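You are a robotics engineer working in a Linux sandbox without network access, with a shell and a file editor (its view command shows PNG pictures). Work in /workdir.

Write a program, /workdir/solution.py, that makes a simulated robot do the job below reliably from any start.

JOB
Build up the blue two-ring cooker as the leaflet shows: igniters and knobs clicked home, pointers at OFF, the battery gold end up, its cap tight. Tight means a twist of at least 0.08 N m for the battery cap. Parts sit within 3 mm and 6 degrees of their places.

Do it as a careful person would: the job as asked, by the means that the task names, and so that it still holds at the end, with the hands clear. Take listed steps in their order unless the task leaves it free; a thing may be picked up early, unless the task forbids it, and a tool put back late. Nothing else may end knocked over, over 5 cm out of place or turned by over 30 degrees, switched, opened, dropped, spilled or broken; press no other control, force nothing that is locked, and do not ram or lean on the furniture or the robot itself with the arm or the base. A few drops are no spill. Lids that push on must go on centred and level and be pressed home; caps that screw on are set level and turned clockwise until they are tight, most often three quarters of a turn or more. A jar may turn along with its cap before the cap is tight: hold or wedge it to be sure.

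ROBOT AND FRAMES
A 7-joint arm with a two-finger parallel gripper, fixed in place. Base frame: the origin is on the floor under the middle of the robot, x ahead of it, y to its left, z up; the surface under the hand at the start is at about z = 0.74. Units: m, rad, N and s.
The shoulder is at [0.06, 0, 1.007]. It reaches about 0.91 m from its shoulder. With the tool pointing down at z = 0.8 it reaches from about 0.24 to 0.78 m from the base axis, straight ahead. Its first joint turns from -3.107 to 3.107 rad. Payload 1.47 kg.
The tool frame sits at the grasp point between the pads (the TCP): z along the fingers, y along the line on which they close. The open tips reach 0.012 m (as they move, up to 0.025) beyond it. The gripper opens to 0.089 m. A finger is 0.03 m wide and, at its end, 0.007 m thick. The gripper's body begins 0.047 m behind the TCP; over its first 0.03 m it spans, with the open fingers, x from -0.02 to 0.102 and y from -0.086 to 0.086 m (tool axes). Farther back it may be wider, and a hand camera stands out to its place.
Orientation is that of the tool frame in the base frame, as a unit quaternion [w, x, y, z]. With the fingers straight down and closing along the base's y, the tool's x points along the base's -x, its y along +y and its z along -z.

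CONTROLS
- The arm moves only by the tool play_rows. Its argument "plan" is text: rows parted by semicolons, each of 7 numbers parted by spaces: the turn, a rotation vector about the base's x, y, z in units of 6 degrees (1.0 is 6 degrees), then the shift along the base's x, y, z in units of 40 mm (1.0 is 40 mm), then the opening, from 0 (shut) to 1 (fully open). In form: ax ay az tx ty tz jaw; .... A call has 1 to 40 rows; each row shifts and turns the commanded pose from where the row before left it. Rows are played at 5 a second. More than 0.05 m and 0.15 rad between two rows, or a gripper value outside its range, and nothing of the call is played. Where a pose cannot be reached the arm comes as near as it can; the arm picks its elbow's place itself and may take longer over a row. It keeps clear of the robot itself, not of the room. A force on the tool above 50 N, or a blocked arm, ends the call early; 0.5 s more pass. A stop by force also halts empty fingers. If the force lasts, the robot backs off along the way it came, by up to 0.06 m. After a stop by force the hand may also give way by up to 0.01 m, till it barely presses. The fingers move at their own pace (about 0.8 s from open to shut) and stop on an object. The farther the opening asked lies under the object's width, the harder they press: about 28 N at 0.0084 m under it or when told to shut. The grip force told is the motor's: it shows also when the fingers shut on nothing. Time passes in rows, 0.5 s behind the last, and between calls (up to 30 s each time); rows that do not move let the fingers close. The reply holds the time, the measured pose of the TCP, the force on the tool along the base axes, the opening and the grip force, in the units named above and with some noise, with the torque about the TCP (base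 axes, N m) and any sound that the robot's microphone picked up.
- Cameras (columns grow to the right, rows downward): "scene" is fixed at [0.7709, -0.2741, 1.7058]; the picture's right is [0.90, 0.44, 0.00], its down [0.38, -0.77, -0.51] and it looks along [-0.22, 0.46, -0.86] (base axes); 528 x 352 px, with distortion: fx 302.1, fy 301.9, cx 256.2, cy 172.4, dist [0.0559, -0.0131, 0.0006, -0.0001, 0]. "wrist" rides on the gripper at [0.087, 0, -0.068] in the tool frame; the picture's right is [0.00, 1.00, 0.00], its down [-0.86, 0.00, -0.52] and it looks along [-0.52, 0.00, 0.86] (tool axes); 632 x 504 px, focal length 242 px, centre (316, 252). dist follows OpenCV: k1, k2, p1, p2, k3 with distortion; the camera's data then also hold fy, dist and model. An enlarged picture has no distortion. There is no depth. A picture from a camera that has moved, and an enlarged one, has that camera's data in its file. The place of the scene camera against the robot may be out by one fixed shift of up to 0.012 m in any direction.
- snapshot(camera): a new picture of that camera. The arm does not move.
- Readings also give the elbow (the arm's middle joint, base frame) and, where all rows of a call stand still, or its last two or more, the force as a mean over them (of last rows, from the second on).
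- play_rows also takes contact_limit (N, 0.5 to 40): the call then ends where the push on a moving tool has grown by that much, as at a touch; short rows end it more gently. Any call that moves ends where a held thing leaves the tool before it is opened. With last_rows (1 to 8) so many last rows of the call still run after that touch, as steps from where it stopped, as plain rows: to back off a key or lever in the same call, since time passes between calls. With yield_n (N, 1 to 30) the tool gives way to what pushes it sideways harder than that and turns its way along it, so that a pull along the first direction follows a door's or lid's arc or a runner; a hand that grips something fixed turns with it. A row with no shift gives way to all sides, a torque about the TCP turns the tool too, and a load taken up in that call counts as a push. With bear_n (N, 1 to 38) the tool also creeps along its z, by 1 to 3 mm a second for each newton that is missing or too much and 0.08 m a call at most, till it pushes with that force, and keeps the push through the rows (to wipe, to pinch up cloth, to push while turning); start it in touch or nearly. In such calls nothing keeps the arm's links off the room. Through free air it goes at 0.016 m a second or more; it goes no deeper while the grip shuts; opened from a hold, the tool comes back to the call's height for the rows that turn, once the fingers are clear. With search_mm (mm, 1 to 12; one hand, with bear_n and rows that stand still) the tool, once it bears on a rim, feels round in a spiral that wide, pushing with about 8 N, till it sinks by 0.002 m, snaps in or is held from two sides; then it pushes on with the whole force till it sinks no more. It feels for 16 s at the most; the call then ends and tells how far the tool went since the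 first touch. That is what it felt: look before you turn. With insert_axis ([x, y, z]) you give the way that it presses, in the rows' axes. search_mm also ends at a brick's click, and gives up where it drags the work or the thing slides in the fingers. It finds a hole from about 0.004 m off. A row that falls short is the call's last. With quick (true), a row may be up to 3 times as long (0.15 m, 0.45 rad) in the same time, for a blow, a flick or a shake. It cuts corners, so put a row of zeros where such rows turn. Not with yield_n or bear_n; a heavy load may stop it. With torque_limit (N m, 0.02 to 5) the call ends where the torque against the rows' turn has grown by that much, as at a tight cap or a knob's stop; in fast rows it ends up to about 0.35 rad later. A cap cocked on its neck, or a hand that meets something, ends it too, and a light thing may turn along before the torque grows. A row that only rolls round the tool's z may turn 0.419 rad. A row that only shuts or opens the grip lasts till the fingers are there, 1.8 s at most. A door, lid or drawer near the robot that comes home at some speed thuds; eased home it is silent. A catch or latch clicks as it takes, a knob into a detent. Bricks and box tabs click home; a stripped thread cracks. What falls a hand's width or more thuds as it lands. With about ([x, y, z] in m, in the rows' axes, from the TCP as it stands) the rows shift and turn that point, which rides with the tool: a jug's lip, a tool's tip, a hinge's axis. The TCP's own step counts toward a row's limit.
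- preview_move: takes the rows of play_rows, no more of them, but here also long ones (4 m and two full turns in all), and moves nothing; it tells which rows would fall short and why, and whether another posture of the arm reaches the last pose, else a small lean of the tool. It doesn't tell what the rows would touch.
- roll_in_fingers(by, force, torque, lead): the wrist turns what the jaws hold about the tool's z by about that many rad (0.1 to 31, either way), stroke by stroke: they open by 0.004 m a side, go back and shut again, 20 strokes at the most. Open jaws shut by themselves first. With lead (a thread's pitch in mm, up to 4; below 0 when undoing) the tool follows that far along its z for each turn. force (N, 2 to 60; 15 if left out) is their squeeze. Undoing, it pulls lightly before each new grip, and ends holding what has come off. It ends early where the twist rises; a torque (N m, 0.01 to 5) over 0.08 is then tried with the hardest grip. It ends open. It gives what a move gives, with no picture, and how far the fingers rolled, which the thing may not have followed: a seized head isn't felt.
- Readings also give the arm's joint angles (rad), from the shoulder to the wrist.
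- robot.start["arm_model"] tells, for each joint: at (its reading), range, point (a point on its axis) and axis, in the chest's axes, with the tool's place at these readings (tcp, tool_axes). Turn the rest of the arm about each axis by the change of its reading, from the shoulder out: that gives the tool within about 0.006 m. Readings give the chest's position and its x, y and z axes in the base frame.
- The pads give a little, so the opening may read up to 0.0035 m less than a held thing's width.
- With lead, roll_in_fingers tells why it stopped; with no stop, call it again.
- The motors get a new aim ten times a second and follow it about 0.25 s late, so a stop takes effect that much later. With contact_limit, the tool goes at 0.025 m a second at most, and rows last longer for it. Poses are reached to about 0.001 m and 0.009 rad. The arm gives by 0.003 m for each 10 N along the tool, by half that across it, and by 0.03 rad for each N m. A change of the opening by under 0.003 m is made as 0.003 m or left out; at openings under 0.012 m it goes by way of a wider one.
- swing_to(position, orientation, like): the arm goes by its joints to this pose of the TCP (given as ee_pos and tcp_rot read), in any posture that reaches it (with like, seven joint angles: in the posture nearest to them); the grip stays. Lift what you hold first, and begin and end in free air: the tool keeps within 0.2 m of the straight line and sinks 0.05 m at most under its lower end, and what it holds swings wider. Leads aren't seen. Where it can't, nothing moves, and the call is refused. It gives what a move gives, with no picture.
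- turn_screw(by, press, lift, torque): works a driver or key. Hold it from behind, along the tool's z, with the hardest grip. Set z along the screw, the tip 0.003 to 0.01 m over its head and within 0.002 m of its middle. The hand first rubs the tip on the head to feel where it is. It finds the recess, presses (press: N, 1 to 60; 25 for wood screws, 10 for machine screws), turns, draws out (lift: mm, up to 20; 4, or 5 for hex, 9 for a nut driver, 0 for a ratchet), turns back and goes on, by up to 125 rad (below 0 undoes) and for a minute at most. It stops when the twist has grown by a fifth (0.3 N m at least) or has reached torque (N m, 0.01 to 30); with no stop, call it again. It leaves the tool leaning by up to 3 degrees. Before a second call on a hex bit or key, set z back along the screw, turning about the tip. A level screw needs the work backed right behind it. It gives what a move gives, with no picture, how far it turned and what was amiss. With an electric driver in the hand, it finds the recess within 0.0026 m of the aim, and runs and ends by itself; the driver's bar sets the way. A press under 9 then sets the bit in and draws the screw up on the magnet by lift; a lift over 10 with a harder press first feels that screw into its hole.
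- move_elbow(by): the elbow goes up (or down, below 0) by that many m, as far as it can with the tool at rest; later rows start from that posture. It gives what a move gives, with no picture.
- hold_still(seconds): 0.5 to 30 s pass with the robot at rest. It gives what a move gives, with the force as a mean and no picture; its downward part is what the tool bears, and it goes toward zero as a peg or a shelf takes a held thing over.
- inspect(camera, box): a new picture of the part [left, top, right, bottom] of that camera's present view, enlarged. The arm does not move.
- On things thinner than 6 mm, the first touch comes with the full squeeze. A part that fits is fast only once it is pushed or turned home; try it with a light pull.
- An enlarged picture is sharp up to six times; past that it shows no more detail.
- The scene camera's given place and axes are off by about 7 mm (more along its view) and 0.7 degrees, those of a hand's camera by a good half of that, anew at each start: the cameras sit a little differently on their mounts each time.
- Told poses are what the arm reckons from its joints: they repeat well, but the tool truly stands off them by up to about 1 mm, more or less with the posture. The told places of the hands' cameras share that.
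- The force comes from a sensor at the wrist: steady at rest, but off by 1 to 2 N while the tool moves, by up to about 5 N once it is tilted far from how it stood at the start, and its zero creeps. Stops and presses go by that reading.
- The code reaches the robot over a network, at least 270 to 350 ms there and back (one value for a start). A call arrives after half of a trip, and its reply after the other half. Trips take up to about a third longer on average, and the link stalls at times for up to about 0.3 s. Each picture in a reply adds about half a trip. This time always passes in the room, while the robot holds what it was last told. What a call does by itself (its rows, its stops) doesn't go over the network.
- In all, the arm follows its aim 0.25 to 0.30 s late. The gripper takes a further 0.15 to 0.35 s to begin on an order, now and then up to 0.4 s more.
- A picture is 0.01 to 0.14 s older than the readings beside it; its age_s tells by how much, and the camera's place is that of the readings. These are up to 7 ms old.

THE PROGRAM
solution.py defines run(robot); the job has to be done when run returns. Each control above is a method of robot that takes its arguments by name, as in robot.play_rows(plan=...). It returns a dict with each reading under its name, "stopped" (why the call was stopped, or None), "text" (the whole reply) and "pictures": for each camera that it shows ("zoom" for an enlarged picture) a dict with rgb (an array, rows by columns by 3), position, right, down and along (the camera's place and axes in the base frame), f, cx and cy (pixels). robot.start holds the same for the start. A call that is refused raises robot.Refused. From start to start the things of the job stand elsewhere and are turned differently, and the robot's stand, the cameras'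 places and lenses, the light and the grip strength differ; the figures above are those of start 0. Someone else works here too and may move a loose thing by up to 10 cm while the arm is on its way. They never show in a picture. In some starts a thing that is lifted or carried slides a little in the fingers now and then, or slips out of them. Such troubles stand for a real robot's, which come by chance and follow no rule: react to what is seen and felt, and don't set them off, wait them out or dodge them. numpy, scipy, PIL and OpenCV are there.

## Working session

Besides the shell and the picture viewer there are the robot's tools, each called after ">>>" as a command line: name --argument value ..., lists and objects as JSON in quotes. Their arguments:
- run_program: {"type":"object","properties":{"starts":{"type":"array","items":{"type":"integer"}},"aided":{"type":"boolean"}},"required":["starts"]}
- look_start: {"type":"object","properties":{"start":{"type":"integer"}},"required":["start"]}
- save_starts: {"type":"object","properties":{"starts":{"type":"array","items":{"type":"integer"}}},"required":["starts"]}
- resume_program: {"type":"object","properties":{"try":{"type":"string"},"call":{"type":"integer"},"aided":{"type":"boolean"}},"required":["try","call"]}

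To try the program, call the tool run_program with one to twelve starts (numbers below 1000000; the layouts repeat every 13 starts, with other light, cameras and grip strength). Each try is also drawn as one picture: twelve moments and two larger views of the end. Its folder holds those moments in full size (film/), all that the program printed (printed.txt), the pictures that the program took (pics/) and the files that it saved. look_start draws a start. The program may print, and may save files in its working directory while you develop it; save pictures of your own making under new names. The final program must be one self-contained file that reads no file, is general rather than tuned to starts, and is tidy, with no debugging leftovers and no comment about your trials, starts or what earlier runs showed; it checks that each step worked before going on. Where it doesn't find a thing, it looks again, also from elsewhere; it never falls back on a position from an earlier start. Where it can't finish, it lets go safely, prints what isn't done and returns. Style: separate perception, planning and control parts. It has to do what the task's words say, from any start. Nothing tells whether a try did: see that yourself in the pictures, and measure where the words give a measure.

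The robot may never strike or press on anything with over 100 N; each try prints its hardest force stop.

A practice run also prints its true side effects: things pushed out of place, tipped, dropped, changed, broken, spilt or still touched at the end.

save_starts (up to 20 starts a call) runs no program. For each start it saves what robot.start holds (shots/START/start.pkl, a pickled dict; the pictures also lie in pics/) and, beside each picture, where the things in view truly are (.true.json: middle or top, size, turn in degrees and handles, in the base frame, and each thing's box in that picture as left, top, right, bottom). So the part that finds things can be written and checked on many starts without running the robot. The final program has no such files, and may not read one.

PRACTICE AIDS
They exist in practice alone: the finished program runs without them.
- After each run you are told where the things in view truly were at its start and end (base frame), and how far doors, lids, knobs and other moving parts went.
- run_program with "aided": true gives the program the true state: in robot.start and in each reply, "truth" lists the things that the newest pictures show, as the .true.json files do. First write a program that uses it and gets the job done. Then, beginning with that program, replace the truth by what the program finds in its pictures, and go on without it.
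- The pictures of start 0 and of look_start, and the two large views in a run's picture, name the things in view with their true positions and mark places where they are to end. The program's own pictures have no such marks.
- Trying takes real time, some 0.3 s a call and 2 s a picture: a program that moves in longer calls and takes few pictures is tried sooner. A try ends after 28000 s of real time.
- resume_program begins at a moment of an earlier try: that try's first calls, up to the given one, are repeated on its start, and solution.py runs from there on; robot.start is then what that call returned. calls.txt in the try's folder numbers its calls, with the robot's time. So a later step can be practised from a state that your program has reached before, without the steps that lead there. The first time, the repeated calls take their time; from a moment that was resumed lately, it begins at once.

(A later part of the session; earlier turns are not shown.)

```bash
cd /workdir; cat src/14_terrain* src/15_kin* src/30_space* src/32_grasps*
```

```text
class Terrain:
    """A map of the heights of all that stands on the table, drawn in the cooker's frame."""

    CORNER = np.array([-0.8, -0.5])
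    CELLS = (1600, 1100)
    SIGHT_STEPS = np.geomspace(1.5 * MM, 0.13, 26)

    def __init__(self, cooker, things=()):
        self.cooker, self.to_cooker = cooker, inverse(cooker)
        self.ground = np.full(self.CELLS, TABLE_LEVEL, np.float32)
        for outline, level in ((BOARD_OUTLINE, BOARD_LEVEL), (BODY_OUTLINE, 0), (PLATE_OUTLINE, PLATE_LEVEL)):
            self.ground[self._block(outline)] = level
        heights = self.ground.copy()
        for outline, level in KEEP_OUT:
            heights[self._block(outline)] = level
        self.things = list(things)
        clouds = [shape.cloud + at for shape, at in FIXTURES]
        points = np.vstack(clouds + [apply(self.to_cooker @ frame, shape.cloud) for shape, frame in things])
        np.maximum.at(heights, self._cells(points), points[:, 2].astype(np.float32))
        self._widened = {0: cv2.morphologyEx(heights, cv2.MORPH_CLOSE, np.ones((3, 3)))}

    def _cells(self, points):
        cells = np.clip(((points[..., :2] - self.CORNER) / MM + 0.5).astype(int), 0, np.array(self.CELLS) - 1)
        return cells[..., 0], cells[..., 1]

    def _block(self, outline):
        return tuple(slice(first, last + 1) for first, last in self._cells(outline))

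    def on_ground(self, places):
        """The points on the table, the board or the cooker at these places of the cooker's frame."""
        return apply(self.cooker, np.c_[places, self.ground[self._cells(places)]])

    def is_over_cooker(self, point):
        return self.ground[self._cells(apply(self.to_cooker, point))] > BOARD_LEVEL / 2

    def levels_near(self, point, distance):
        """The heights on which a thing near the point may rest."""
        place = apply(self.to_cooker, point)[:2]
        levels = np.unique(self.ground[self._block(np.array([place - distance, place + distance]))])
        levels = levels[(levels > BOARD_LEVEL / 2) == self.is_over_cooker(point)]
        if levels[-1] > PLATE_LEVEL / 2:
            levels = np.r_[levels, BURNERS[0, 2]]
        top = self._heights(0)[self._cells(place)]
        if top > levels[-1] + 3 * MM:
            levels = np.r_[levels, top]
        return levels + self.cooker[2, 3]

    def _heights(self, spread):
        if spread not in self._widened:
            kernel = round_kernel(spread) if spread < 8 else np.ones((2 * spread + 1, 2 * spread + 1), np.uint8)
            self._widened[spread] = cv2.dilate(self._widened[0], kernel)
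        return self._widened[spread]

    def clearance(self, points, spread=0):
        """How high the points stand over all that lies within `spread` millimetres of them."""
        points = apply(self.to_cooker, points)
        return points[..., 2] - self._heights(spread)[self._cells(points)]

    def room(self, tools, points, spread):
        """The least clearance of points that ride on the tool, for each of the tool's poses."""
        return self.clearance(carried(tools, points), spread).min(1)

    def shifted_room(self, points, shifts, spread):
        """The least clearance of the points, for each shift of them all."""
        points, shifts = apply(self.to_cooker, points), shifts @ self.cooker[:3, :3]
        places = np.ravel_multi_index(self._cells(points), self.CELLS)
        steps = np.round(shifts[:, :2] / MM).astype(int) @ [self.CELLS[1], 1]
        heights = self._heights(spread).take(places + steps[:, None], mode="clip")
        return (np.float32(points[:, 2]) - heights).min(1) + shifts[:, 2]

    def hides(self, eyes, points, spread=0):
        """Whether something stands between the eyes and the points."""
        sight = points[..., None, :] + unit(eyes - points)[:, None] * self.SIGHT_STEPS[:, None]
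        return (self.clearance(sight, spread) < -0.5 * MM).any(1)

    def bare_spots(self):
        """Points on the board and the cooker, and how far the bare flat ground reaches round each."""
        bare = (self._heights(1) - self.ground < 0.5 * MM) & (self.ground > TABLE_LEVEL + MM)
        bare &= self.ground == cv2.erode(self.ground, np.ones((3, 3)))
        radii = cv2.distanceTransform(np.uint8(bare), cv2.DIST_L2, 5) * MM
        places = grid(*[spaced(low, high, 8 * MM) for low, high in BOARD_OUTLINE.T])
        return self.on_ground(places), radii[self._cells(places)]


class Kinematics:
    """The arm as a chain of turning joints. Its methods take many postures or poses at once."""

    JOINT_MARGIN = 0.12

    def __init__(self, start):
        model = start["arm_model"]
        chest = pose(start["chest position"], np.transpose(start["chest axes"]))
        self.rest = np.array(model["at"])
        self.low, self.high = np.transpose(model["range"]) + [[self.JOINT_MARGIN], [-self.JOINT_MARGIN]]
        self.points = apply(chest, model["point"])
        self.axes = unit(np.array(model["axis"]) @ chest[:3, :3].T)
        self.tool = chest @ pose(model["tcp"], turn(turn_vector(np.transpose(model["tool_axes"]))))
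        self.shoulder = self.points[0]
        self._twists = np.zeros((7, 4, 4))
        self._twists[:, :3, :3] = np.cross(np.eye(3), self.axes[:, None])
        self._twists[:, :3, 3] = np.cross(self.points, self.axes)

    def forward(self, joints):
        """The tool's poses, and a point and the direction of each joint's axis."""
        angles = (joints - self.rest)[:, :, None, None]
        links = np.eye(4) + np.sin(angles) * self._twists + (1 - np.cos(angles)) * (self._twists @ self._twists)
        for index in range(1, 7):
            links[:, index] = links[:, index - 1] @ links[:, index]
        points = (links[..., :3, :3] @ self.points[..., None])[..., 0] + links[..., :3, 3]
        return links[:, -1] @ self.tool, points, (links[..., :3, :3] @ self.axes[..., None])[..., 0]

    def solve(self, tools, seeds=None):
        """Postures with the elbow up for the tool's poses, and whether each reaches its pose."""
        joints = self._seeds(tools) if seeds is None else np.tile(seeds, (len(tools) // len(np.atleast_2d(seeds)), 1))
        for step in range(26):
            reached, points, axes = self.forward(joints)
            twist = turn_vector(tools[:, :3, :3] @ reached[:, :3, :3].transpose(0, 2, 1))
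            error = np.c_[tools[:, :3, 3] - reached[:, :3, 3], 0.3 * twist]
            slopes = np.concatenate([np.cross(axes, reached[:, None, :3, 3] - points), 0.3 * axes], 2)
            drift = -joints * [0, 0, 0.3, 0, 0.08, 0, 0] * (step < 18)
            wanted = error - np.einsum("nj,njk->nk", drift, slopes)
            damped = slopes.transpose(0, 2, 1) @ slopes + 3e-4 * np.eye(6)
            change = drift + (slopes @ np.linalg.solve(damped, wanted[..., None]))[..., 0]
            joints = joints + change / np.maximum(1, abs(change).max(1, keepdims=True) / 0.5)
            joints[:, 6] = (joints[:, 6] + np.pi) % (2 * np.pi) - np.pi
            joints[:, :6] = np.clip(joints[:, :6], self.low[:6], self.high[:6])
        return joints, (np.linalg.norm(error, axis=1) < 0.5 * MM) & (abs(joints[:, 6]) < self.high[6])

    def _seeds(self, tools):
        wrists = tools[:, :3, 3] - 0.25 * tools[:, :3, 2] - self.shoulder
        joints = np.tile([0, 0.3, 0, 1.5, 0, 1.2, 0], (len(tools), 1))
        joints[:, 0] = np.arctan2(wrists[:, 1], wrists[:, 0])
        relative = self.forward(joints)[0][:, :3, :3].transpose(0, 2, 1) @ tools[:, :3, :3]
        roll = np.arctan2(relative[:, 1, 0] - relative[:, 0, 1], relative[:, 0, 0] + relative[:, 1, 1])
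        joints[:, 6] = roll * np.sign(self.axes[6] @ self.tool[:3, 2])
        return joints

    @staticmethod
    def strain(joints):
        """How awkward postures are: stretched, leaning back, with a straight or twisted wrist, or near a stop."""
        excess = [abs(joints[:, 2]) - 0.5, -0.45 - joints[:, 1], joints[:, 3] - 2.45, 0.65 - joints[:, 3],
                  abs(joints[:, 4]) - 1.3, 0.45 - abs(joints[:, 5]), joints[:, 5] - 2.5, abs(joints[:, 6]) - 2.6]
        return 2 * np.maximum(0, excess).sum(0)


# ======================================================================================
# Planning: free space, ways through it and places to look from
# ======================================================================================

class Space:
    """Tells where the arm can go, and by which way."""

    COLUMN_RADIUS = 0.115
    LINK_RADIUS = 0.06
    TRAVEL_ROOM = 0.02
    LOOKOUT_RINGS = ((88, 1), (75, 8), (62, 12), (50, 16), (38, 16))

    def __init__(self, kinematics, terrain):
        self.kinematics, self.terrain = kinematics, terrain

    def postures(self, tools, gap=Hand.OPEN):
        """A posture for each pose and its cost, which is infinite where the arm can't go or would hit something."""
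        joints, reached = self.kinematics.solve(tools)
        points = self.kinematics.forward(joints)[1]
        links = np.stack([points[:, 5], (2 * points[:, 5] + points[:, 3]) / 3, carried(tools, -0.24 * Z[None])[:, 0]], 1)
        reached &= self.terrain.clearance(links, 55).min(1) > self.LINK_RADIUS
        hand = carried(tools, Hand.body_points(gap)[::7]) - self.kinematics.shoulder
        reached &= np.hypot(hand[..., 0], hand[..., 1]).min(1) > self.COLUMN_RADIUS
        reached &= joints[:, 1] > -0.75
        return joints, np.where(reached, self.kinematics.strain(joints), np.inf)

    def way(self, start, joints, goal, goal_joints, riders):
        """Poses from start to goal that turn the wrist the right way round and lift the riders over the terrain."""
        count = int(max(np.linalg.norm(goal[:3, 3] - start[:3, 3]) / 0.03, abs(goal_joints - joints).max() / 0.1)) + 2
        path = self.kinematics.forward(np.linspace(joints, goal_joints, count))[0]
        line = np.linspace(start[:3, 3], goal[:3, 3], count)
        outward = (line - self.kinematics.shoulder) * [1, 1, 0]
        radii = np.linalg.norm(outward, axis=1)
        least = np.minimum(np.linspace(radii[0], radii[-1], count), 0.45)
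        path[:, :3, 3] = line + unit(outward) * np.maximum(0, least - radii)[:, None]
        path[0], path[-1] = start, goal
        lift = np.maximum(0, self.TRAVEL_ROOM - self.terrain.room(path, riders, 20))
        lift = np.max([lift, np.r_[lift[1:], 0], np.r_[0, lift[:-1]]], axis=0)
        heights = path[:, 2, 3] + lift
        path[:, 2, 3] = np.minimum(np.maximum.accumulate(heights), np.maximum.accumulate(heights[::-1])[::-1])
        return [*path, goal]

    def lookouts(self, point, distance, mount, joints, wish, heading):
        """Poses and postures that have the point in the free part of the picture, best first.

        `wish` gives a cost for each direction from the point to the camera; the tool's x is drawn to `heading`.
        """
        directions = np.array([direction_at(azimuth, rise * DEG) for rise, count in self.LOOKOUT_RINGS
                               for azimuth in around(count)])
        costs = wish(directions)
        aim = mount[:3, :3] @ unit(np.array([0, -0.3, 1]))
        tools, tool_costs = [], []
        for index in np.argsort(costs)[:28]:
            upright = shortest_turn(-Z, -directions[index]) @ FINGERS_DOWN @ shortest_turn(aim, Z)
            for rotation in turn(np.outer(around(10), directions[index])) @ upright:
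                tools.append(pose(point + distance * directions[index] - rotation @ mount[:3, 3], rotation))
                tool_costs.append(costs[index])
        tools = np.array(tools)
        postures, strain = self.postures(tools)
        free = self.terrain.room(tools, Hand.outer_points(Hand.OPEN), 20) > self.TRAVEL_ROOM
        total = strain + tool_costs + 0.06 * abs(postures - joints).sum(1) - tools[:, :3, 0] @ heading
        total[~free] = np.inf
        return [(tools[index], postures[index]) for index in np.argsort(total)[:12] if np.isfinite(total[index])]


# ======================================================================================
# Planning: how to take a part and where to put it
# ======================================================================================

@dataclass
class Move:
    """A part is taken with the tool at `grasp` in the part's frame, and brought to `place`."""

    grasp: np.ndarray
    width: float
    place: Place
    cost: float


class Planner:
    """Finds holds on a part that suit both where it lies and where it goes, by way of a rest if there are none."""

    HOVER = 55 * MM
    STEEPEST, STEEPEST_CLOSING = 68 * DEG, 46 * DEG
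    LEAST_ROOM = 0.5 * MM
    REST_COST = 2.5

    def __init__(self, space, kind):
        self.space, self.terrain, self.kind = space, space.terrain, kind
        self.ends = np.cumsum([0] + [len(grips.costs) for grips in kind.grips])
        self.own_costs = np.concatenate([grips.costs for grips in kind.grips])
        self.own_costs -= self.own_costs.min()

    def _arm_costs(self, tools, slant):
        """What it costs the arm to hold the tool in each pose, and to hover before it."""
        tilts, closing_tilts = angle_between(tools[:, :3, 2], -Z), abs(angle_between(tools[:, :3, 1], Z) - np.pi / 2)
        costs = np.full(len(tools), np.inf)
        usable = (tilts < min(slant, self.STEEPEST) + 0.01) & (closing_tilts < self.STEEPEST_CLOSING)
        if usable.any():
            hovers = tools[usable] @ pose(-Z * self.HOVER)
            strain = self.space.postures(np.concatenate([tools[usable], hovers]), 30 * MM)[1].reshape(2, -1).max(0)
            costs[usable] = strain + 0.6 * tilts[usable] ** 2 + 0.8 * closing_tilts[usable]
        return costs

    def _room_costs(self, tool, shifts, width, slack):
        """What it costs that the hand comes close to other things, for each shift of the tool's pose."""
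        fingers = apply(tool, Hand.closing_points(width))
        body = apply(tool, Hand.body_points(Hand.opening_for(width)))
        body = body[self.terrain.clearance(body, 40) < 45 * MM]
        costs = np.zeros(len(shifts))
        for points, spread, least, weight in ((fingers, 1, self.LEAST_ROOM, 0.3), (body, 7, 4 * MM, 0.5)):
            left = np.isfinite(costs)
            if len(points) and left.any():
                near, wide = (self.terrain.shifted_room(points, shifts[left], reach) - least
                              for reach in (spread, 2 * spread + 1))
                tight = ramp(near, 3 * least, 0) + 2 * ramp(wide, 0, -3 * MM) + 2 * ramp(near, 0, -slack - 1e-6)
                costs[left] += np.where(near > -slack, weight * tight, np.inf)
        return costs

    def grip_costs(self, place, wanted, refused=()):
        """For each wanted grip: its least cost on a part in that place, and the tool's pose that has it."""
        costs, tools = np.full(self.ends[-1], np.inf), np.zeros((self.ends[-1], 4, 4))
        options = []
        for grips, first, last in zip(self.kind.grips, self.ends, self.ends[1:]):
            chosen = np.flatnonzero(wanted[first:last] & ((abs(grips.places[:, 0]) < MM) | (not place.on_axis)))
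            if len(chosen):
                centre = grips.places[chosen].mean(0)
                options += [(grips, first + chosen, (grips.places[chosen] - centre) @ frame[:3, :3].T,
                             frame @ pose(centre, grips.rotation)) for frame in place.frame @ grips.handle.frames]
        if not options:
            return costs, tools
        centred = np.array([tool for *_, tool in options])
        arm_costs = self._arm_costs(centred, place.slant)
        for tool in refused:
            arm_costs[np.linalg.norm(centred[:, :3, :3] - tool[:3, :3], axis=(1, 2)) < 0.3] = np.inf
        for index in np.argsort(arm_costs)[:np.isfinite(arm_costs).sum()]:
            grips, numbers, shifts, tool = options[index]
            open_ones = costs[numbers] > arm_costs[index]
            numbers, shifts = numbers[open_ones], shifts[open_ones]
            total = arm_costs[index] + self._room_costs(tool, shifts, grips.handle.width, place.slack)
            better = total < costs[numbers]
            costs[numbers[better]], tools[numbers[better]] = total[better], tool
            tools[numbers[better], :3, 3] += shifts[better]
        return costs, tools

    def rests(self, near, rotations, count):
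        """Places on bare ground, handy for the arm, where the part can be set down to be taken anew."""
        kind, frames = self.kind, []
        points, radii = self.terrain.bare_spots()
        reach = np.linalg.norm((points - self.space.kinematics.shoulder)[:, :2], axis=1)
        merit = np.minimum(radii, 45 * MM) - 0.1 * abs(reach - 0.48) - 0.015 * np.linalg.norm(points - near, axis=1)
        footprint = np.linalg.norm((kind.shape.sparse - kind.shape.middle) @ rotations[0][:2].T, axis=1).max()
        merit[radii < footprint + 8 * MM] = -np.inf
        for _ in range(count):
            if np.isfinite(merit.max()):
                point = points[merit.argmax()]
                merit[np.linalg.norm(points - point, axis=1) < 0.1] = -np.inf
                frames += [kind.resting(rotation, point) for rotation in rotations]
        return [Place(kind.squared(frame, self.terrain.cooker)) for frame in frames]

    def _best_onward(self, place, onward):
        """The least cost of going on from a place, given each grip's cost from there on."""
        total = self.own_costs + onward
        return (total + self.grip_costs(Place(self.kind.settled(place.frame)), np.isfinite(total))[0]).min()

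    def first_move(self, frame, seat, refused=()):
        """The first move of the cheapest way from the part's pose to its seat, or None."""
        return (self._first_move(Place(frame), seat, refused, 4)
                or self._first_move(Place(frame, 2.5 * MM), seat, refused, 9))

    def _first_move(self, origin, seat, refused, rest_count):
        frame, every = origin.frame, np.ones(self.ends[-1], bool)
        taking, tools = self.grip_costs(origin, every, refused)
        taking += self.own_costs
        onward, goals = self.grip_costs(seat, every)[0], np.full(self.ends[-1], seat)
        for rotations in self.kind.layovers:
            if (taking + onward).min() < self.REST_COST + 1.5:
                break
            rests = self.rests(frame[:3, 3], rotations, rest_count)
            values = np.array([self.REST_COST + self._best_onward(rest, onward) for rest in rests])
            wanted = np.isfinite(taking) | (rotations is not self.kind.layovers[-1])
            for rank, index in enumerate(np.argsort(values)[:np.isfinite(values).sum()]):
                if rank >= 6 and np.isfinite(taking + onward).any():
                    break
                total = values[index] + self.grip_costs(rests[index], wanted)[0]
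                goals[total < onward] = rests[index]
                onward = np.minimum(onward, total)
        best = np.argmin(taking + onward)
        if np.isinf(taking[best] + onward[best]):
            return None
        width = self.kind.grips[np.searchsorted(self.ends, best, "right") - 1].handle.width
        return Move(inverse(frame) @ tools[best], width, goals[best], taking[best] + onward[best])

    def put_downs(self, grasp, width, place):
        """The poses that a part in that grasp can take at the place, best first."""
        frames = place.frame @ self.kind.alike
        tools = frames @ grasp
        costs = self._arm_costs(tools, place.slant + 15 * DEG)
        for index in np.flatnonzero(np.isfinite(costs)):
            costs[index] += self._room_costs(tools[index], np.zeros((1, 3)), width, place.slack + 1.5 * MM)[0]
        return frames[np.argsort(costs)[:np.isfinite(costs).sum()]]
```

```bash
cd /workdir; cat src/40_control* src/55_handling*
```

```text
# ======================================================================================
# Control: the arm
# ======================================================================================

class Arm:
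    """Moves the tool along poses, works the gripper and takes pictures."""

    ROW_SHIFT, ROW_TURN, ROWS_PER_CALL = 0.04, 6 * DEG, 40
    GIVE = np.array([0.2, 0.2, 0.3]) * MM  # by which the arm gives for each newton

    def __init__(self, robot):
        self.robot = robot
        self.jaw = 1.0
        self.clicks = 0
        self._read(robot.start)
        self.idle_force = self.force
        self.lens = View(robot.start["pictures"]["wrist"])
        self.told_mounts = [inverse(self.tool) @ self.lens.told]
        self.correction = np.eye(4)

    @property
    def told_mount(self):
        """The camera's place on the tool as the readings tell it, averaged over all pictures."""
        mounts = np.array(self.told_mounts)
        return pose(np.median(mounts[:, :3, 3], axis=0), Rotation.from_matrix(mounts[:, :3, :3]).mean().as_matrix())

    @property
    def mount(self):
        return self.told_mount @ self.correction

    @property
    def push(self):
        return self.force - self.idle_force

    def _read(self, reply):
        """Takes over the readings of a reply; gives why the call was stopped, or None."""
        self.reply = reply  #DEV
        self.tool = pose(reply["ee_pos"], Rotation.from_quat(np.roll(reply["tcp_rot"], -1)).as_matrix())
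        self.joints = np.array(reply["joint angles"])
        self.force = np.array(reply["ft_force"])
        self.gap = reply["finger_gap"]
        self.clicks += any(sound in str(reply.get("heard")) for sound in ("snap", "click"))
        if "left the tool" in str(reply.get("stopped")):
            raise Slipped("it slipped out of the fingers")
        return reply.get("stopped")

    def _rows(self, path, stride):
        rows, last = [], self.tool
        for frame in path:
            shift, twist = frame[:3, 3] - last[:3, 3], turn_vector(frame[:3, :3] @ last[:3, :3].T)
            count = int(max(np.linalg.norm(shift) / stride, np.linalg.norm(twist) / 0.13)) + 1
            if np.linalg.norm(shift) + np.linalg.norm(twist) > 1e-5:
                rows += [np.r_[twist / self.ROW_TURN, shift / self.ROW_SHIFT] / count] * count
            last = frame
        return rows

    def _plan(self, rows):
        return "; ".join(" ".join(f"{value:.5f}" for value in (*row, self.jaw)) for row in rows)

    def follow(self, path, stride=0.04, rest=0, **options):
        """Plays the poses, then `rest` rows that stand still; gives why it was stopped, or None."""
        rows = self._rows(path, stride) + [np.zeros(6)] * rest
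        for first in range(0, len(rows), self.ROWS_PER_CALL):
            stop = self._read(self.robot.play_rows(plan=self._plan(rows[first:first + self.ROWS_PER_CALL]), **options))
            if stop:
                return stop
        return None

    def rise(self, height, stride=8 * MM):
        self.follow([shifted(self.tool, Z * height)], stride)

    def step(self, shift, rows=1):
        """Shifts the pose that the arm is told to hold, whatever it gives under a load, and lets it come to rest."""
        plan = self._plan([np.r_[0, 0, 0, shift / self.ROW_SHIFT / rows]] * rows + [np.zeros(6)] * 2)
        return self._read(self.robot.play_rows(plan=plan))

    def creep(self, goal, limit=3.0):
        """Goes straight to the pose, the last stretch slowly; tells whether it ended at a touch."""
        way = goal[:3, 3] - self.tool[:3, 3]
        if np.linalg.norm(way) > 12 * MM:
            if self.follow([shifted(goal, -8 * MM * unit(way))], 5 * MM, rest=1, contact_limit=limit + 1):
                return True
        return self.follow([goal], 1.3 * MM, rest=1, contact_limit=limit) is not None

    def settle(self, goal):
        """Brings the tool as close to a pose in free air as it gets."""
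        for _ in range(3):
            if self.miss(goal) > 0.55 * MM:
                self.follow([goal], 5 * MM, rest=2)

    def open_to(self, gap):
        self.jaw = min(1.0, gap / Hand.OPEN)
        self.follow([], rest=2)

    def tare(self):
        """Takes the present reading as that of a tool which touches nothing."""
        self.follow([], rest=2)
        self.idle_force = self.force

    def push_down(self, force, way):
        """Presses down with up to that force, till it has sunk by `way` or hears a click; gives the force it came to."""
        start, clicks, told = self.tool[:3, 3], self.clicks, np.zeros(3)
        for _ in range(30):
            left = way - (start[2] - self.tool[2, 3])
            if self.push[2] > force - 1.5 or left < 0.3 * MM or self.clicks > clicks:
                break
            down = np.clip(min((force - self.push[2]) * self.GIVE[2], left), 0.7 * MM, 2.5 * MM)
            shift = np.r_[np.clip((self.GIVE * self.push)[:2], -1.5 * MM, 1.5 * MM), -down]
            told += shift
            if self.step(shift):
                return 0.0
        reached = self.push[2]
        log('   pushed', self.push, round((start[2] - self.tool[2, 3]) * 1000, 1))  #DEV
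        if np.linalg.norm(self.push) > 2.0:
            self.step(self.tool[:3, 3] - start - told, 3)
        return reached

    def feel_in(self, force, width):
        """Bears down and feels round in a spiral till the held part sinks, and eases off."""
        stop = self.follow([], rest=2, bear_n=force, search_mm=width / MM, insert_axis=[0, 0, -1])
        log('   felt', stop, self.push, self.reply['text'].split('\n')[-2:])  #DEV
        for _ in range(3):
            if np.linalg.norm(self.push) > 2.0:
                self.step(self.GIVE * self.push)

    def roll(self, angle, torque, pitch):
        """Turns the held part along its thread; gives how far the fingers rolled and whether the torque was reached."""
        reply = self.robot.roll_in_fingers(by=angle, torque=torque, lead=np.sign(angle) * pitch / MM)
        stop = self._read(reply)
        log('   rolled', reply.get("fingers rolled"), stop, self.gap)  #DEV
        return abs(reply.get("fingers rolled", 0.0)), "torque asked" in str(stop)

    def can_follow(self, path):
        """Asks the robot whether it would reach every pose."""
        step = len(path) // self.ROWS_PER_CALL + 1
        frames = [self.tool, *path[::-1][::step][::-1]]
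        rows = [np.r_[turn_vector(b[:3, :3] @ a[:3, :3].T) / self.ROW_TURN, (b[:3, 3] - a[:3, 3]) / self.ROW_SHIFT]
                for a, b in zip(frames, frames[1:])]
        try:
            return "every row is in reach" in self.robot.preview_move(plan=self._plan(rows))["text"]
        except self.robot.Refused:
            return False

    def swing(self, goal, joints):
        """Goes to the pose by the joints; False where the robot finds no way."""
        quaternion = np.roll(Rotation.from_matrix(goal[:3, :3]).as_quat(), 1)
        try:
            self._read(self.robot.swing_to(position=goal[:3, 3].tolist(), orientation=quaternion.tolist(),
                                           like=joints.tolist()))
        except self.robot.Refused:
            return False
        return True

    def miss(self, goal):
        """How far the tool is from a pose, with a degree counted as a millimetre."""
        twist = turn_vector(goal[:3, :3] @ self.tool[:3, :3].T)
        return max(np.linalg.norm(goal[:3, 3] - self.tool[:3, 3]), np.linalg.norm(twist) / DEG * MM)

    def snapshot(self):
        return View(self.robot.snapshot(camera="wrist")["pictures"]["wrist"], self.correction)

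    def close_up(self, point, width):
        """An enlarged picture from the hand's camera that is about that wide at the point."""
        self.lens.camera = self.tool @ self.mount
        half = np.clip(width / 2 / self.lens.pixel_size(point) / self.lens.size[0], 1 / 12, 1 / 2) * self.lens.size
        middle = np.clip(self.lens.project(point), half, self.lens.size - half)
        box = [int(round(value)) for value in (*(middle - half), *(middle + half))]
        picture = self.robot.inspect(camera="wrist", box=box)["pictures"]["zoom"]
        view = View(picture, self.correction, self.told_mount, self.gap)
        self.told_mounts.append(inverse(self.tool) @ view.told)
        return view


# ======================================================================================
# Control: taking, placing and fastening parts
# ======================================================================================

class OutOfReach(Trouble):
    """The robot would not go to a pose that was planned for it."""


class Handler:
    """What the hand does with a part. Each move is checked by a picture or by touch, and raises Trouble if it fails."""

    HOVER = 28 * MM
    TIP = 30 * DEG                      # by which a part may sag in the fingers
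    LEAST_EDGES = 0.26                  # the share of a part's outline that bears out where it is expected
    PRESS_FORCE = 40
    CAP_TORQUE, CAP_PITCH, LEAST_CAP_TURN = 0.14, 2 * MM, 4.5

    def __init__(self, site):
        self.site, self.arm = site, site.arm
        self.grasp, self.width, self.origin = None, 0.0, None

    def held_frame(self):
        return self.arm.tool @ inverse(self.grasp)

    def check_hold(self):
        if self.arm.gap < 0.5 * self.width - 1.5 * MM:
            raise Slipped("the fingers are empty")

    def take(self, part, move, unscrew=False):
        site, arm, kind = self.site, self.arm, part.kind
        goal = part.frame @ move.grasp
        self.width, arm.jaw = move.width, Hand.opening_for(move.width) / Hand.OPEN
        if not site.go_to(goal @ pose(-Z * Planner.HOVER)) or not arm.can_follow([goal]):
            raise OutOfReach("the arm does not get there")
        view = arm.close_up(part.middle, 1.3 * kind.shape.size + 25 * MM)
        match = best_match(kind, [part.frame], [Cutout(view, part.middle, 6 * MM, kind.shape)], site.terrain(part),
                           np.r_[1.5 * MM, 1.5 * MM, 0.2 * MM, [0.01] * 3])
        log('hover', 'e %.2f' % match.edges, 'shift', (kind.middle(match.frame) - part.middle) * 1000, truth_error(kind, match.frame))  #DEV
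        if match.edges < self.LEAST_EDGES:
            part.mistakes.append(part.middle)
            raise Trouble("it is no longer where it was")
        goal = match.frame @ move.grasp
        arm.tare()
        arm.creep(goal)
        off = apply(inverse(goal), arm.tool[:3, 3])
        log('at grasp', off * 1000, arm.push)  #DEV
        if np.linalg.norm(off) > 3 * MM:
            arm.follow([goal @ pose(-Z * Planner.HOVER)], 8 * MM)
            raise OutOfReach("the fingers met something on their way")
        arm.open_to(0)
        log('gripped gap %.1f of %.1f' % (arm.gap * 1000, move.width * 1000), arm.push)  #DEV
        if not -5.5 * MM < arm.gap - move.width < 2.5 * MM:
            part.mistakes.append(part.middle)
            raise Trouble("the fingers did not close on it as they should")
        if unscrew:
            arm.roll(-16, 3 * self.CAP_TORQUE, self.CAP_PITCH)
            arm.open_to(0)
        self.grasp, self.origin = move.grasp @ pose(off * [1, 0, 1]), Place(match.frame, 3 * MM)
        pads = Z * (Hand.reach(move.width) - 8 * MM)
        points = apply(inverse(self.grasp), kind.shape.sparse[::5]) - pads
        site.held = part
        site.load = np.vstack([pads + points @ turn(Y * tip) for tip in (-self.TIP, 0, self.TIP)])
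        arm.rise(25 * MM, 6 * MM)
        self.check_hold()

    def hover_over(self, place, height):
        """Carries the held part to above the place; gives the pose that it is to take there."""
        site, arm, space = self.site, self.arm, self.site.space()
        for frame in Planner(space, site.held.kind).put_downs(self.grasp, self.width, place)[:4]:
            goal = frame @ self.grasp
            clear = 8 * MM - space.terrain.room(goal[None], site.load, 1)[0]
            arrived = site.go_to(shifted(goal, Z * max(height, clear)))
            self.check_hold()
            if arrived and arm.can_follow([goal]):
                return frame
        raise OutOfReach("its place can't be reached with that hold")

    def look_at_hold(self, view):
        """Corrects the grasp by a picture of the part in the fingers; False if the picture does not bear that out."""
        kind, frame = self.site.held.kind, view.tool @ inverse(self.grasp)
        match = locate_held(kind, frame, view, self.site.terrain())
        log('hold', 'e %.2f' % match.edges, 'shift', (kind.middle(match.frame) - kind.middle(frame)) @ view.tool[:3, :3] * 1000, 'turn', turn_vector(match.frame[:3, :3] @ frame[:3, :3].T) @ view.tool[:3, :3] / DEG, truth_error(kind, match.frame))  #DEV
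        keep('hold', kind=KINDS.index(kind), frame=frame, found=match.frame, grasp=self.grasp, width=self.width)  #DEV
        if match.edges > self.LEAST_EDGES:
            self.grasp = inverse(match.frame) @ view.tool
        return match.edges > self.LEAST_EDGES

    def look_at_fixture(self, step, view):
        """How far the picture shows the fixture beside its expected place."""
        shape, at = step.fixture
        frame = self.site.cooker @ pose(at)
        sight = Behind(self.site.terrain(), step.kind.shape, view.tool @ inverse(self.grasp))
        cutout = Cutout(view, apply(frame, shape.middle), 6 * MM, shape)
        found, _ = refine(shape, frame, [cutout], sight, np.r_[0.7 * MM, 0.7 * MM, 0.05 * MM, [1e-4] * 3], 1.2 * MM)
        log('fixture', (found[:3, 3] - frame[:3, 3]) @ self.site.cooker[:3, :3] * 1000)  #DEV
        return found[:3, 3] - frame[:3, 3]

    def lowest_lift(self, goal):
        """How far the tool has to stay above the pose for the hand to touch nothing."""
        return max(0.0, 0.7 * MM - self.site.terrain().room(goal[None], Hand.closing_points(self.width), 0)[0])

    def set_down(self, place):
        arm, part, kind = self.arm, self.site.held, self.site.held.kind
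        frame = self.hover_over(place, self.HOVER)
        self.look_at_hold(arm.close_up(kind.middle(self.held_frame()), 1.3 * kind.shape.size + 25 * MM))
        goal = frame @ self.grasp
        arm.follow([shifted(goal, Z * (arm.tool[2, 3] - goal[2, 3]))], 5 * MM)
        arm.tare()
        arm.creep(shifted(goal, Z * (self.lowest_lift(goal) or -1.5 * MM)), 2.0)
        log('set down', (self.held_frame()[:3, 3] - frame[:3, 3]) * 1000, arm.push)  #DEV
        self.let_go()
        part.frame = kind.settled(part.frame)

    def insert(self, step, seat):
        """Brings the held part into its seat, as far as it goes without being fastened."""
        arm = self.arm
        frame = self.hover_over(seat, step.depth + self.HOVER)
        for _ in range(3):
            middle = (step.kind.middle(self.held_frame()) + frame[:3, 3] + Z * step.depth) / 2
            view = arm.close_up(middle, 1.3 * step.kind.shape.size + 55 * MM)
            if not self.look_at_hold(view):
                raise Trouble("it does not sit in the fingers as it should")
            goal = shifted(frame, self.look_at_fixture(step, view)) @ self.grasp
            if self.lower_into(step, goal):
                return
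            arm.rise(goal[2, 3] + step.depth + self.HOVER - arm.tool[2, 3], 5 * MM)
            self.check_hold()
        raise Trouble("it does not go in")

    def lower_into(self, step, goal):
        """Lowers the tool to the pose, feeling for the way where the part catches; whether the part has entered."""
        arm = self.arm
        entry = shifted(goal, Z * (step.depth + 4 * MM))
        arm.follow([shifted(goal, Z * (arm.tool[2, 3] - goal[2, 3]))], 5 * MM)
        arm.follow([entry], 5 * MM, rest=2, contact_limit=4)
        arm.settle(entry)
        arm.tare()
        lift = self.lowest_lift(goal)
        end = goal[2, 3] + max(lift, step.proud)
        arm.creep(shifted(goal, Z * (lift or -1.5 * MM)), 4.0)
        log('lowered', (arm.tool[:3, 3] - goal[:3, 3]) * 1000, 'lift %.1f' % (lift * 1000), arm.push)  #DEV
        if arm.tool[2, 3] > end + 1.2 * MM:
            arm.push_down(8, arm.tool[2, 3] - end)
            log('eased in', (arm.tool[:3, 3] - goal[:3, 3]) * 1000, arm.push)  #DEV
        if arm.tool[2, 3] > min(end + 3 * MM, goal[2, 3] + step.depth - 0.8 * MM) and step.kind is not SUPPORT:
            arm.feel_in(10, 2 * MM)
            log('felt in', (arm.tool[:3, 3] - goal[:3, 3]) * 1000, arm.push)  #DEV
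        self.check_hold()
        deep_enough = arm.tool[2, 3] < max(end + 2 * MM, goal[2, 3] + step.depth - 3 * MM)
        return deep_enough and np.linalg.norm((arm.tool - goal)[:2, 3]) < 4.5 * MM

    def screw_tight(self):
        """Turns the cap on its neck till it is tight; False if it never gets so, or binds too early."""
        self.note_release()
        turned = 0.0
        for _ in range(3):
            angle, tight = self.arm.roll(8, self.CAP_TORQUE, self.CAP_PITCH)
            turned += angle
            if tight:
                return turned > self.LEAST_CAP_TURN
        return False

    def press(self, part, seat):
        """Pushes a part home with the shut fingertips; whether it clicked, or was home already and bore the force."""
        site, arm, clicks = self.site, self.arm, self.arm.clicks
        top = np.r_[seat.frame[:2, 3], part.frame[2, 3] + part.kind.shape.height]
        tools = np.array([pose(top + Z * Hand.reach(0), rotation @ FINGERS_DOWN) for rotation in upright(around(12))])
        space = site.space(part)
        joints, costs = space.postures(tools, 0)
        cramped = space.terrain.room(tools, Hand.outer_points(0), 2) < 8 * MM
        tool = tools[np.argmin(costs + 0.06 * abs(joints - arm.joints).sum(1) + 10 * cramped)]
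        arm.jaw = 0.0
        if not site.go_to(shifted(tool, Z * 25 * MM)):
            raise Trouble("the arm does not get over it")
        arm.settle(shifted(tool, Z * 10 * MM))
        arm.tare()
        touched = arm.creep(shifted(tool, -Z * 7 * MM), 2.0)
        log('press touch', touched, (arm.tool[:3, 3] - tool[:3, 3]) * 1000, arm.push)  #DEV
        lowest = seat.frame[2, 3] + part.kind.shape.height + Hand.reach(0) - 7 * MM
        borne = touched and arm.push_down(self.PRESS_FORCE, arm.tool[2, 3] - lowest) > self.PRESS_FORCE - 2
        log('pressed', (arm.tool[:3, 3] - tool[:3, 3]) * 1000, arm.push, arm.clicks - clicks)  #DEV
        arm.rise(35 * MM)
        return arm.clicks > clicks or borne

    def note_release(self):
        site = self.site
        if site.held is not None:
            site.held.frame, site.held.sure = self.held_frame(), False
        site.held, site.load = None, np.zeros((0, 3))

    def let_go(self):
        self.note_release()
        self.arm.open_to(max(self.arm.gap, Hand.opening_for(self.width)))
        self.arm.rise(45 * MM)

    def empty_hand(self, trouble):
        """Ends a move that has failed. A part that is still held goes back to where it was taken from."""
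        part = self.site.held
        if part is not None and not isinstance(trouble, Slipped):
            try:
                return self.set_down(self.origin)
            except Slipped:
                pass
            except Trouble:
                self.arm.creep(shifted(self.arm.tool, -Z * 0.2))
        elif part is not None:
            part.missing = True
        self.let_go()
```

```bash
cd /workdir/dev; cat spy.py; cat g1.py; cat w1.py; cat ml.py; cat m1.py; cat s1.py; cat se.py; ls; ls ../runs | sed 's/_.*//' | uniq -c
```

```text
import pickle, time, traceback
np.set_printoptions(precision=1, suppress=True, linewidth=200)
TRUE_NAMES = {'mixing tube': 'mixing tube', 'large crown': 'large burner crown', 'small crown': 'small burner crown', 'pan support': 'round pan support', 'battery': 'igniter battery', 'igniter': 'spark igniter', 'knob': 'control knob'}
LOG = open('log.txt', 'w'); CALLS = open('replies.txt', 'w'); SPY = None; LAST = 99; RESUME = None
def log(*a): print(f'[{SPY.n}]', *[round(x, 2) if isinstance(x, float) else x for x in a], file=LOG, flush=True)
def truth_error(kind, frame):
    near = [t for t in SPY.truth or [] if t['name'] == TRUE_NAMES.get(kind.name, kind.name)]
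    if not near: return ''
    m = apply(frame, Z * 12.85 * MM) if kind is IGNITER else kind.middle(frame)
    t = min(near, key=lambda t: np.linalg.norm(t['centre'] - m))
    return f"<est-true {(m - t['centre']) * 1000} tilt {angle_between(frame[:3, 2], Z) / DEG:.0f}/{t.get('tilt')}>"
KEPT = []; SUBSETS = None
def keep(tag, **k): KEPT.append(dict(k, tag=tag, n=max(SPY.pics), parts=[(KINDS.index(p.kind), p.frame, p is SPY.site.held or p.missing) for p in SPY.site.parts]))
class Spy:
    def __init__(s, robot):
        s._r = robot; s.start = robot.start; s.Refused = robot.Refused; s.n = 0; s.truth = None; s.pics = {}
    def __getattr__(s, name):
        f = getattr(s._r, name)
        def call(**k):
            s.n += 1
            try: r = f(**k)
            except s.Refused as e: log('REFUSED', name, e); raise
            if r.get('pictures'): s.truth = r.get('truth')
            for c, p in (r.get('pictures') or {}).items(): s.pics[s.n] = dict(pic=dict(p, rgb=None), truth=r.get('truth'), tool=s.site.arm.tool, gap=s.site.arm.gap)
            print(s.n, name, {a: b for a, b in k.items() if a != 'plan'}, k.get('plan', '').count(';') + 1, ' | '.join(r['text'].split('\n')), file=CALLS, flush=True)
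            if r.get('stopped') and 'changed by as much' not in r['stopped']: log('STOP', name, r['stopped'])
            if name == 'swing_to': log('swing')
            if name == 'preview_move' and 'every row' not in r['text']: log('PREVIEW', r['text'][:160])
            if r.get('heard'): log('SOUND', str(r['heard'])[:120])
            return r
        return call
LASTSTEP = None
def checkpoint(job, step):
    global LASTSTEP
    site, ix = job.site, job.steps.index
    if step is not LASTSTEP: log('=====', ix(step), step.name, 'clock', site.arm.reply['clock'])
    LASTSTEP = step
    state = dict(n=SPY.n, cooker=site.cooker, correction=site.arm.correction, mount=site.arm.told_mount, start=SPY.start if not STATES else None, jaw=site.arm.jaw,
                 parts=[(KINDS.index(p.kind), p.frame, p.missing, p.sure) for p in site.parts], done=[ix(s) for s in job.done], fastened=[ix(s) for s in job.fastened],
                 assigned={ix(s): site.parts.index(p) for s, p in job.parts.items()}, step=ix(step))
    STATES.append(state); pickle.dump(STATES, open('states.pkl', 'wb')); pickle.dump((SPY.pics, KEPT), open('pics.pkl', 'wb'))
    if ix(step) >= LAST: raise Stuck('dev stop')
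STATES = []
def print(*a, _p=print, **k):
    _p(*a, **k)
    if 'file' not in k: log('PRINT', *a)
def run(robot):
    global SPY
    SPY = Spy(robot); t0 = time.process_time()
    try:
        if RESUME:
            sts = pickle.load(open(f'/workdir/runs/{RESUME[0]}/states.pkl', 'rb')); st = [s for s in sts if s['n'] == RESUME[1]][0]; SPY.start = sts[0]['start']; SPY.n = st['n']
            site = SPY.site = Workplace(SPY); site.cooker = st['cooker']; site.arm.correction = st['correction']; site.arm.told_mounts = [st['mount']] * 30; site.arm.jaw = st['jaw']
            site.parts = [Part(KINDS[k], *r) for k, *r in st['parts']]; site.arm.follow([], rest=1)
            job = Assembly(site); job.done = {job.steps[i] for i in st['done']}; job.fastened = {job.steps[i] for i in st['fastened']}
            job.parts = {job.steps[i]: site.parts[j] for i, j in st['assigned'].items()}
        else:
            site = SPY.site = Workplace(SPY); job = Assembly(site); site.calibrate(site.find_cooker()); site.survey()
        job.build(); print('BUILT')
    except Exception:
        log(traceback.format_exc()); print(traceback.format_exc()[-150:])
    site.stand_clear()
    log('cpu', time.process_time() - t0); pickle.dump((SPY.pics, KEPT), open('pics.pkl', 'wb'))
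"""Igniter candidates in the surveys: rank of the true spots, and scores."""
from kept import *
from multiprocessing import Pool
def one(d):
    R=Run(d); s0=R.states[0]; ns=[n for n in sorted(R.pics) if n<=s0['n']][-10:]; V=[R.view(n) for n in ns]; C=R.st['cooker']
    T=np.unique(np.round([t['centre'] for n in ns for t in R.pics[n]['truth'] if t['name']=='spark igniter'],3),axis=0)
    terr=Terrain(C,[(KINDS[k].shape,f) for k,f,m,_ in s0['parts'] if not m and KINDS[k] is not IGNITER])
    spots=likely_spots(IGNITER,V,terr,SEARCH_OUTLINE,'cooker'); ranks=sorted({int(np.argmax(np.r_[np.linalg.norm((spots-t)[:,:2],axis=1)<.012,True])) for t in T})
    ms=find_parts(IGNITER,2,V,terr,SEARCH_OUTLINE,'cooker')
    return f"{d[-11:]} ranks {ranks} "+' '.join('%.2f/%.2f%s'%(m.edges,m.colours,'*' if np.linalg.norm(T-IGNITER.middle(m.frame),axis=1).min()<.008 else str((apply(inverse(C),m.frame[:3,3])[:2]*1000).round().astype(int)).replace(' ',',').replace(',,',',')) for m in ms[:4])
if __name__=='__main__':
    D=[d for p in sys.argv[1].split(',') for d in sorted(glob.glob('/workdir/runs/'+p+'*')) if os.path.exists(d+'/states.pkl')]
    print(*Pool(2).map(one,D,1),sep='\n')
from kept import *
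from multiprocessing import Pool
np.set_printoptions(precision=2,suppress=True)
def chroma(c): l=np.log(np.array(c,float)+20); return np.array([l[0]-l[1],l[1]-l[2]])
def one(d):
    R=Run(d); n0=R.states[0]['n']; ns=[n for n in sorted(R.pics) if n<=n0]; C=R.st['cooker']; dots=[]; ig=[]; bo=[]; pc=[]
    for n in ns[:-10]:
        v=R.view(n); px,di=white_dots(v,C[2,3])
        for p in px[di>.007]: x,y=np.round(p).astype(int); dots.append(v.rgb[y-2:y+3,x-2:x+3].reshape(-1,3).mean(0))
    for n in ns[-10:]:
        v=R.view(n)
        for t in R.pics[n]['truth']:
            if t['name']=='spark igniter':
                c=np.array(t['centre'])
                if v.shows(c[None])[0] and not Terrain(C).hides(v.eye,c[None])[0]:
                    x,y=np.round(v.project(c)).astype(int); ig.append(v.rgb[y-2:y+3,x-2:x+3].reshape(-1,3).mean(0)); pc.append(v.colours['pale'][y-2:y+3,x-2:x+3].mean())
                    bo.append(np.median(v.rgb[max(0,y-40):y+40,max(0,x-40):x+40].reshape(-1,3),0))
    dots,ig,bo=(np.median(a,0) for a in (dots,ig,bo))
    return f"{d[-11:]} dot {dots.round()} {chroma(dots)} ign {ig.round()} {chroma(ig)} board {bo.round()} {chroma(bo)} | ign-dot {chroma(ig)-chroma(dots)} board-dot {chroma(bo)-chroma(dots)} pale {np.median(pc):.2f}"
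if __name__=='__main__':
    D=[d for d in sorted(glob.glob('/workdir/runs/01[789]*')) if os.path.exists(d+'/states.pkl')]
    print(*Pool(2).map(one,D,1),sep='\n')
import re,glob,sys,numpy as np,collections
T=collections.defaultdict(list);F=collections.defaultdict(list)
for f in sorted(sum((glob.glob(f'/workdir/runs/{p}*/log.txt') for p in sys.argv[1].split(',')),[])):
    for l in open(f):
        m=re.match(r'\[(\d+)\] measure (.*) e (\S+) c (\S+) moved .*<est-true \[(.*?)\] tilt (\S+)/(\S+)>',l)
        if m:
            err=np.linalg.norm(np.array(m[5].split(),float)); (T if err<3.5 else F)[m[2]].append((float(m[3]),float(m[4]),f.split('/')[3][1:3]+'_'+f.split('/')[3][9:]+':'+m[1],round(err)))
for k in T:
    print(k,len(T[k]),len(F[k])); ok=lambda e,c:e>.44 and c>.25 or e>.53 and c>.1
    print('  true rejected',[' '.join(map(str,x)) for x in sorted(T[k]) if not ok(*x[:2])][:14]); print('  false top',[' '.join(map(str,x)) for x in sorted(F[k])[::-1][:7]])
"""Re-runs the kept close-up measures with the present code."""
from kept import *
from multiprocessing import Pool
import collections
def one(d):
    R=Run(d); out=[]
    for k in R.kept:
        if k['tag']!='measure': continue
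        kind=KINDS[k['kind']]
        if len(sys.argv)>2 and not any(a in kind.name for a in sys.argv[2:]): continue
        ns=sorted(m for m in R.pics if m<=k['n'])[-2:]; V=[R.view(m) for m in ns]; T=R.terrain(k,k['frame']); p=kind.middle(k['frame'])
        hints=[k['frame']]+([k['seat']] if k['seat'] is not None and np.linalg.norm(kind.middle(k['seat'])-p)<.025 else [])
        t0=time.time(); m=locate(kind,V,p,.01,T,hints)
        out.append((d[-2:],k['n'],kind.name,m.edges,m.colours,R.err(k['n'],kind,k['found']),R.err(k['n'],kind,m.frame),np.linalg.norm(kind.middle(m.frame)-kind.middle(k['found']))*1000,turn_diff(kind,m.frame,k['found']),time.time()-t0))
    return out
def turn_diff(k,a,b):
    e=angle_between(a[:3,2],b[:3,2])
    if k is TUBE: e=min(e,np.pi-e)
    if k is KNOB: e=max(e,angle_between(a[:3,0],b[:3,0]))
    return e/DEG
if __name__=='__main__':
    O=sum(Pool(2).map(one,sorted(sum((glob.glob('/workdir/runs/'+p+'*') for p in sys.argv[1].split(',')),[])),1),[]); S=collections.defaultdict(list)
    for o in O:
        ok=o[6] and np.linalg.norm(np.array(o[6][1:o[6].index(']')].split(),float))<4; was=o[5] and np.linalg.norm(np.array(o[5][1:o[5].index(']')].split(),float))<4
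        S[o[2],bool(ok)].append((o[3],o[4],o[9]))
        if (ok or was) and (o[7]>1.2 or o[8]>3) or not ok and o[3]>.33: print(*o[:3],'e%.2f c%.2f'%o[3:5],'old',o[5],'new',o[6],'d %.1f %.0f'%o[7:9])
    np.set_printoptions(precision=2)
    for k,v in sorted(S.items()): v=np.array(v); print(k,len(v),'edges',np.sort(v[:,0])[:3] if k[1] else np.sort(v[:,0])[-3:],'colours',np.sort(v[:,1])[:3],'%.1fs'%v[:,2].mean())
"""Re-runs the survey on the recorded pictures of aided runs."""
from kept import *
from multiprocessing import Pool
NAMES={'large crown': 'large burner crown', 'small crown': 'small burner crown', 'pan support': 'round pan support', 'battery': 'igniter battery', 'igniter': 'spark igniter', 'knob': 'control knob'}
def one(d):
    R=Run(d); n0=R.states[0]['n']; ns=[n for n in sorted(R.pics) if n<=n0][-10:]; V=[R.view(n) for n in ns]
    truth=[t for n in ns for t in R.pics[n]['truth'] or []]
    site=Workplace.__new__(Workplace); site.cooker=R.st['cooker']; site.parts=[]; site.held=None; out=[]
    for kind in KINDS:
        ms=find_parts(kind,kind.count,V,site.terrain(),SEARCH_OUTLINE,"cooker"); site.parts+=[Part(kind,m.frame) for m in ms[:kind.count]]
        T=np.array([t['centre'] for t in truth if t['name']==NAMES.get(kind.name,kind.name)])
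        for i,m in enumerate(ms):
            e=np.linalg.norm(T-kind.middle(m.frame),axis=1).min()*1000 if len(T) else 999
            out.append((d[-11:],kind.name,i<kind.count,e,m.edges,m.colours,m.score,apply(inverse(site.cooker),kind.middle(m.frame))*1000))
    return out
if __name__=='__main__':
    D=[d for p in sys.argv[1].split(',') for d in sorted(glob.glob('/workdir/runs/'+p+'*')) if os.path.exists(d+'/states.pkl')]
    O=sum(Pool(2).map(one,D,1),[]); pickle.dump(O,open('/tmp/s1.pkl','wb')); np.set_printoptions(precision=2)
    for o in O:
        if o[2]!=(o[3]<10): print(*o[:3],'err %.0f e%.2f c%.2f s%.2f'%o[3:7],o[7].round())
    for k in KINDS: print(k.name,'true',np.sort([o[6] for o in O if o[1]==k.name and o[3]<10])[:6],'false',np.sort([o[6] for o in O if o[1]==k.name and o[3]>=10])[-4:])
"""se.py RUN:n ...: re-runs kept searches."""
from kept import *
from multiprocessing import Pool
def one(a):
    r,n=a.split(':'); R=Run('/workdir/runs/'+r); k=[k for k in R.kept if k['tag']=='search' and k['n']==int(n)][0]; kind=KINDS[k['kind']]
    ns=[m for m in sorted(R.pics) if m<=int(n)][-k['count']:]; V=[R.view(m) for m in ns]; T=R.terrain(k); out=''
    for ig in ('parts','nothing'):
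        t0=time.time(); ms=find_parts(kind,1,V,T,k['area'],ig)
        out+=f"{a} {kind.name} {ig} {time.time()-t0:.0f}s "+' '.join('%.2f/%.2f%s'%(m.edges,m.colours,'*'+R.err(ns[-1],kind,m.frame) if hit(R,ns[-1],kind,m.frame) else '') for m in ms[:5])+'\n'
    return out
def hit(R,n,kind,f):
    e=R.err(n,kind,f); return e and np.linalg.norm(np.array(e[1:e.index(']')].split(),float))<9
if __name__=='__main__': print(*Pool(2).map(one,sys.argv[1:],1),sep='')
a.png
b.png
build.py
c42.py
c43.py
cal.py
cams004.pkl
collect.py
core.py
data.py
drop.py
drops.py
dv.py
e1.py
e2.py
e3.py
e4.py
e5.py
e6.py
f2.py
fitdim.py
fith.py
g1.py
geo.py
gt.pkl
h004.npy
h1.py
h2.py
h3.py
h4.py
h5.py
h6.py
kept.py
lib0.py
lint.py
m1.py
meas.py
ml.py
mock.py
mont.py
ms.py
o1.py
o2.py
p1.py
raw.py
rep.py
s1.py
scenes.png
se.py
show.py
sp.py
spy.py
src_017
src_018
src_019
sub.py
sum.py
sv.py
t1.pkl
t1.py
t10.py
t2.py
t3.py
t4.pkl
t4.py
t5.py
t6.py
t7.py
t8.py
t9.py
t_close.py
truth.py
w1.py
where.py
wrists.png
wrists2.png
      1 002
      1 003
      1 004
      1 005
      1 006
      1 007
      1 008
      1 009
     12 010
      1 011
      6 012
      1 013
      6 014
      5 015
      6 016
     12 017
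     12 018
     12 019
```

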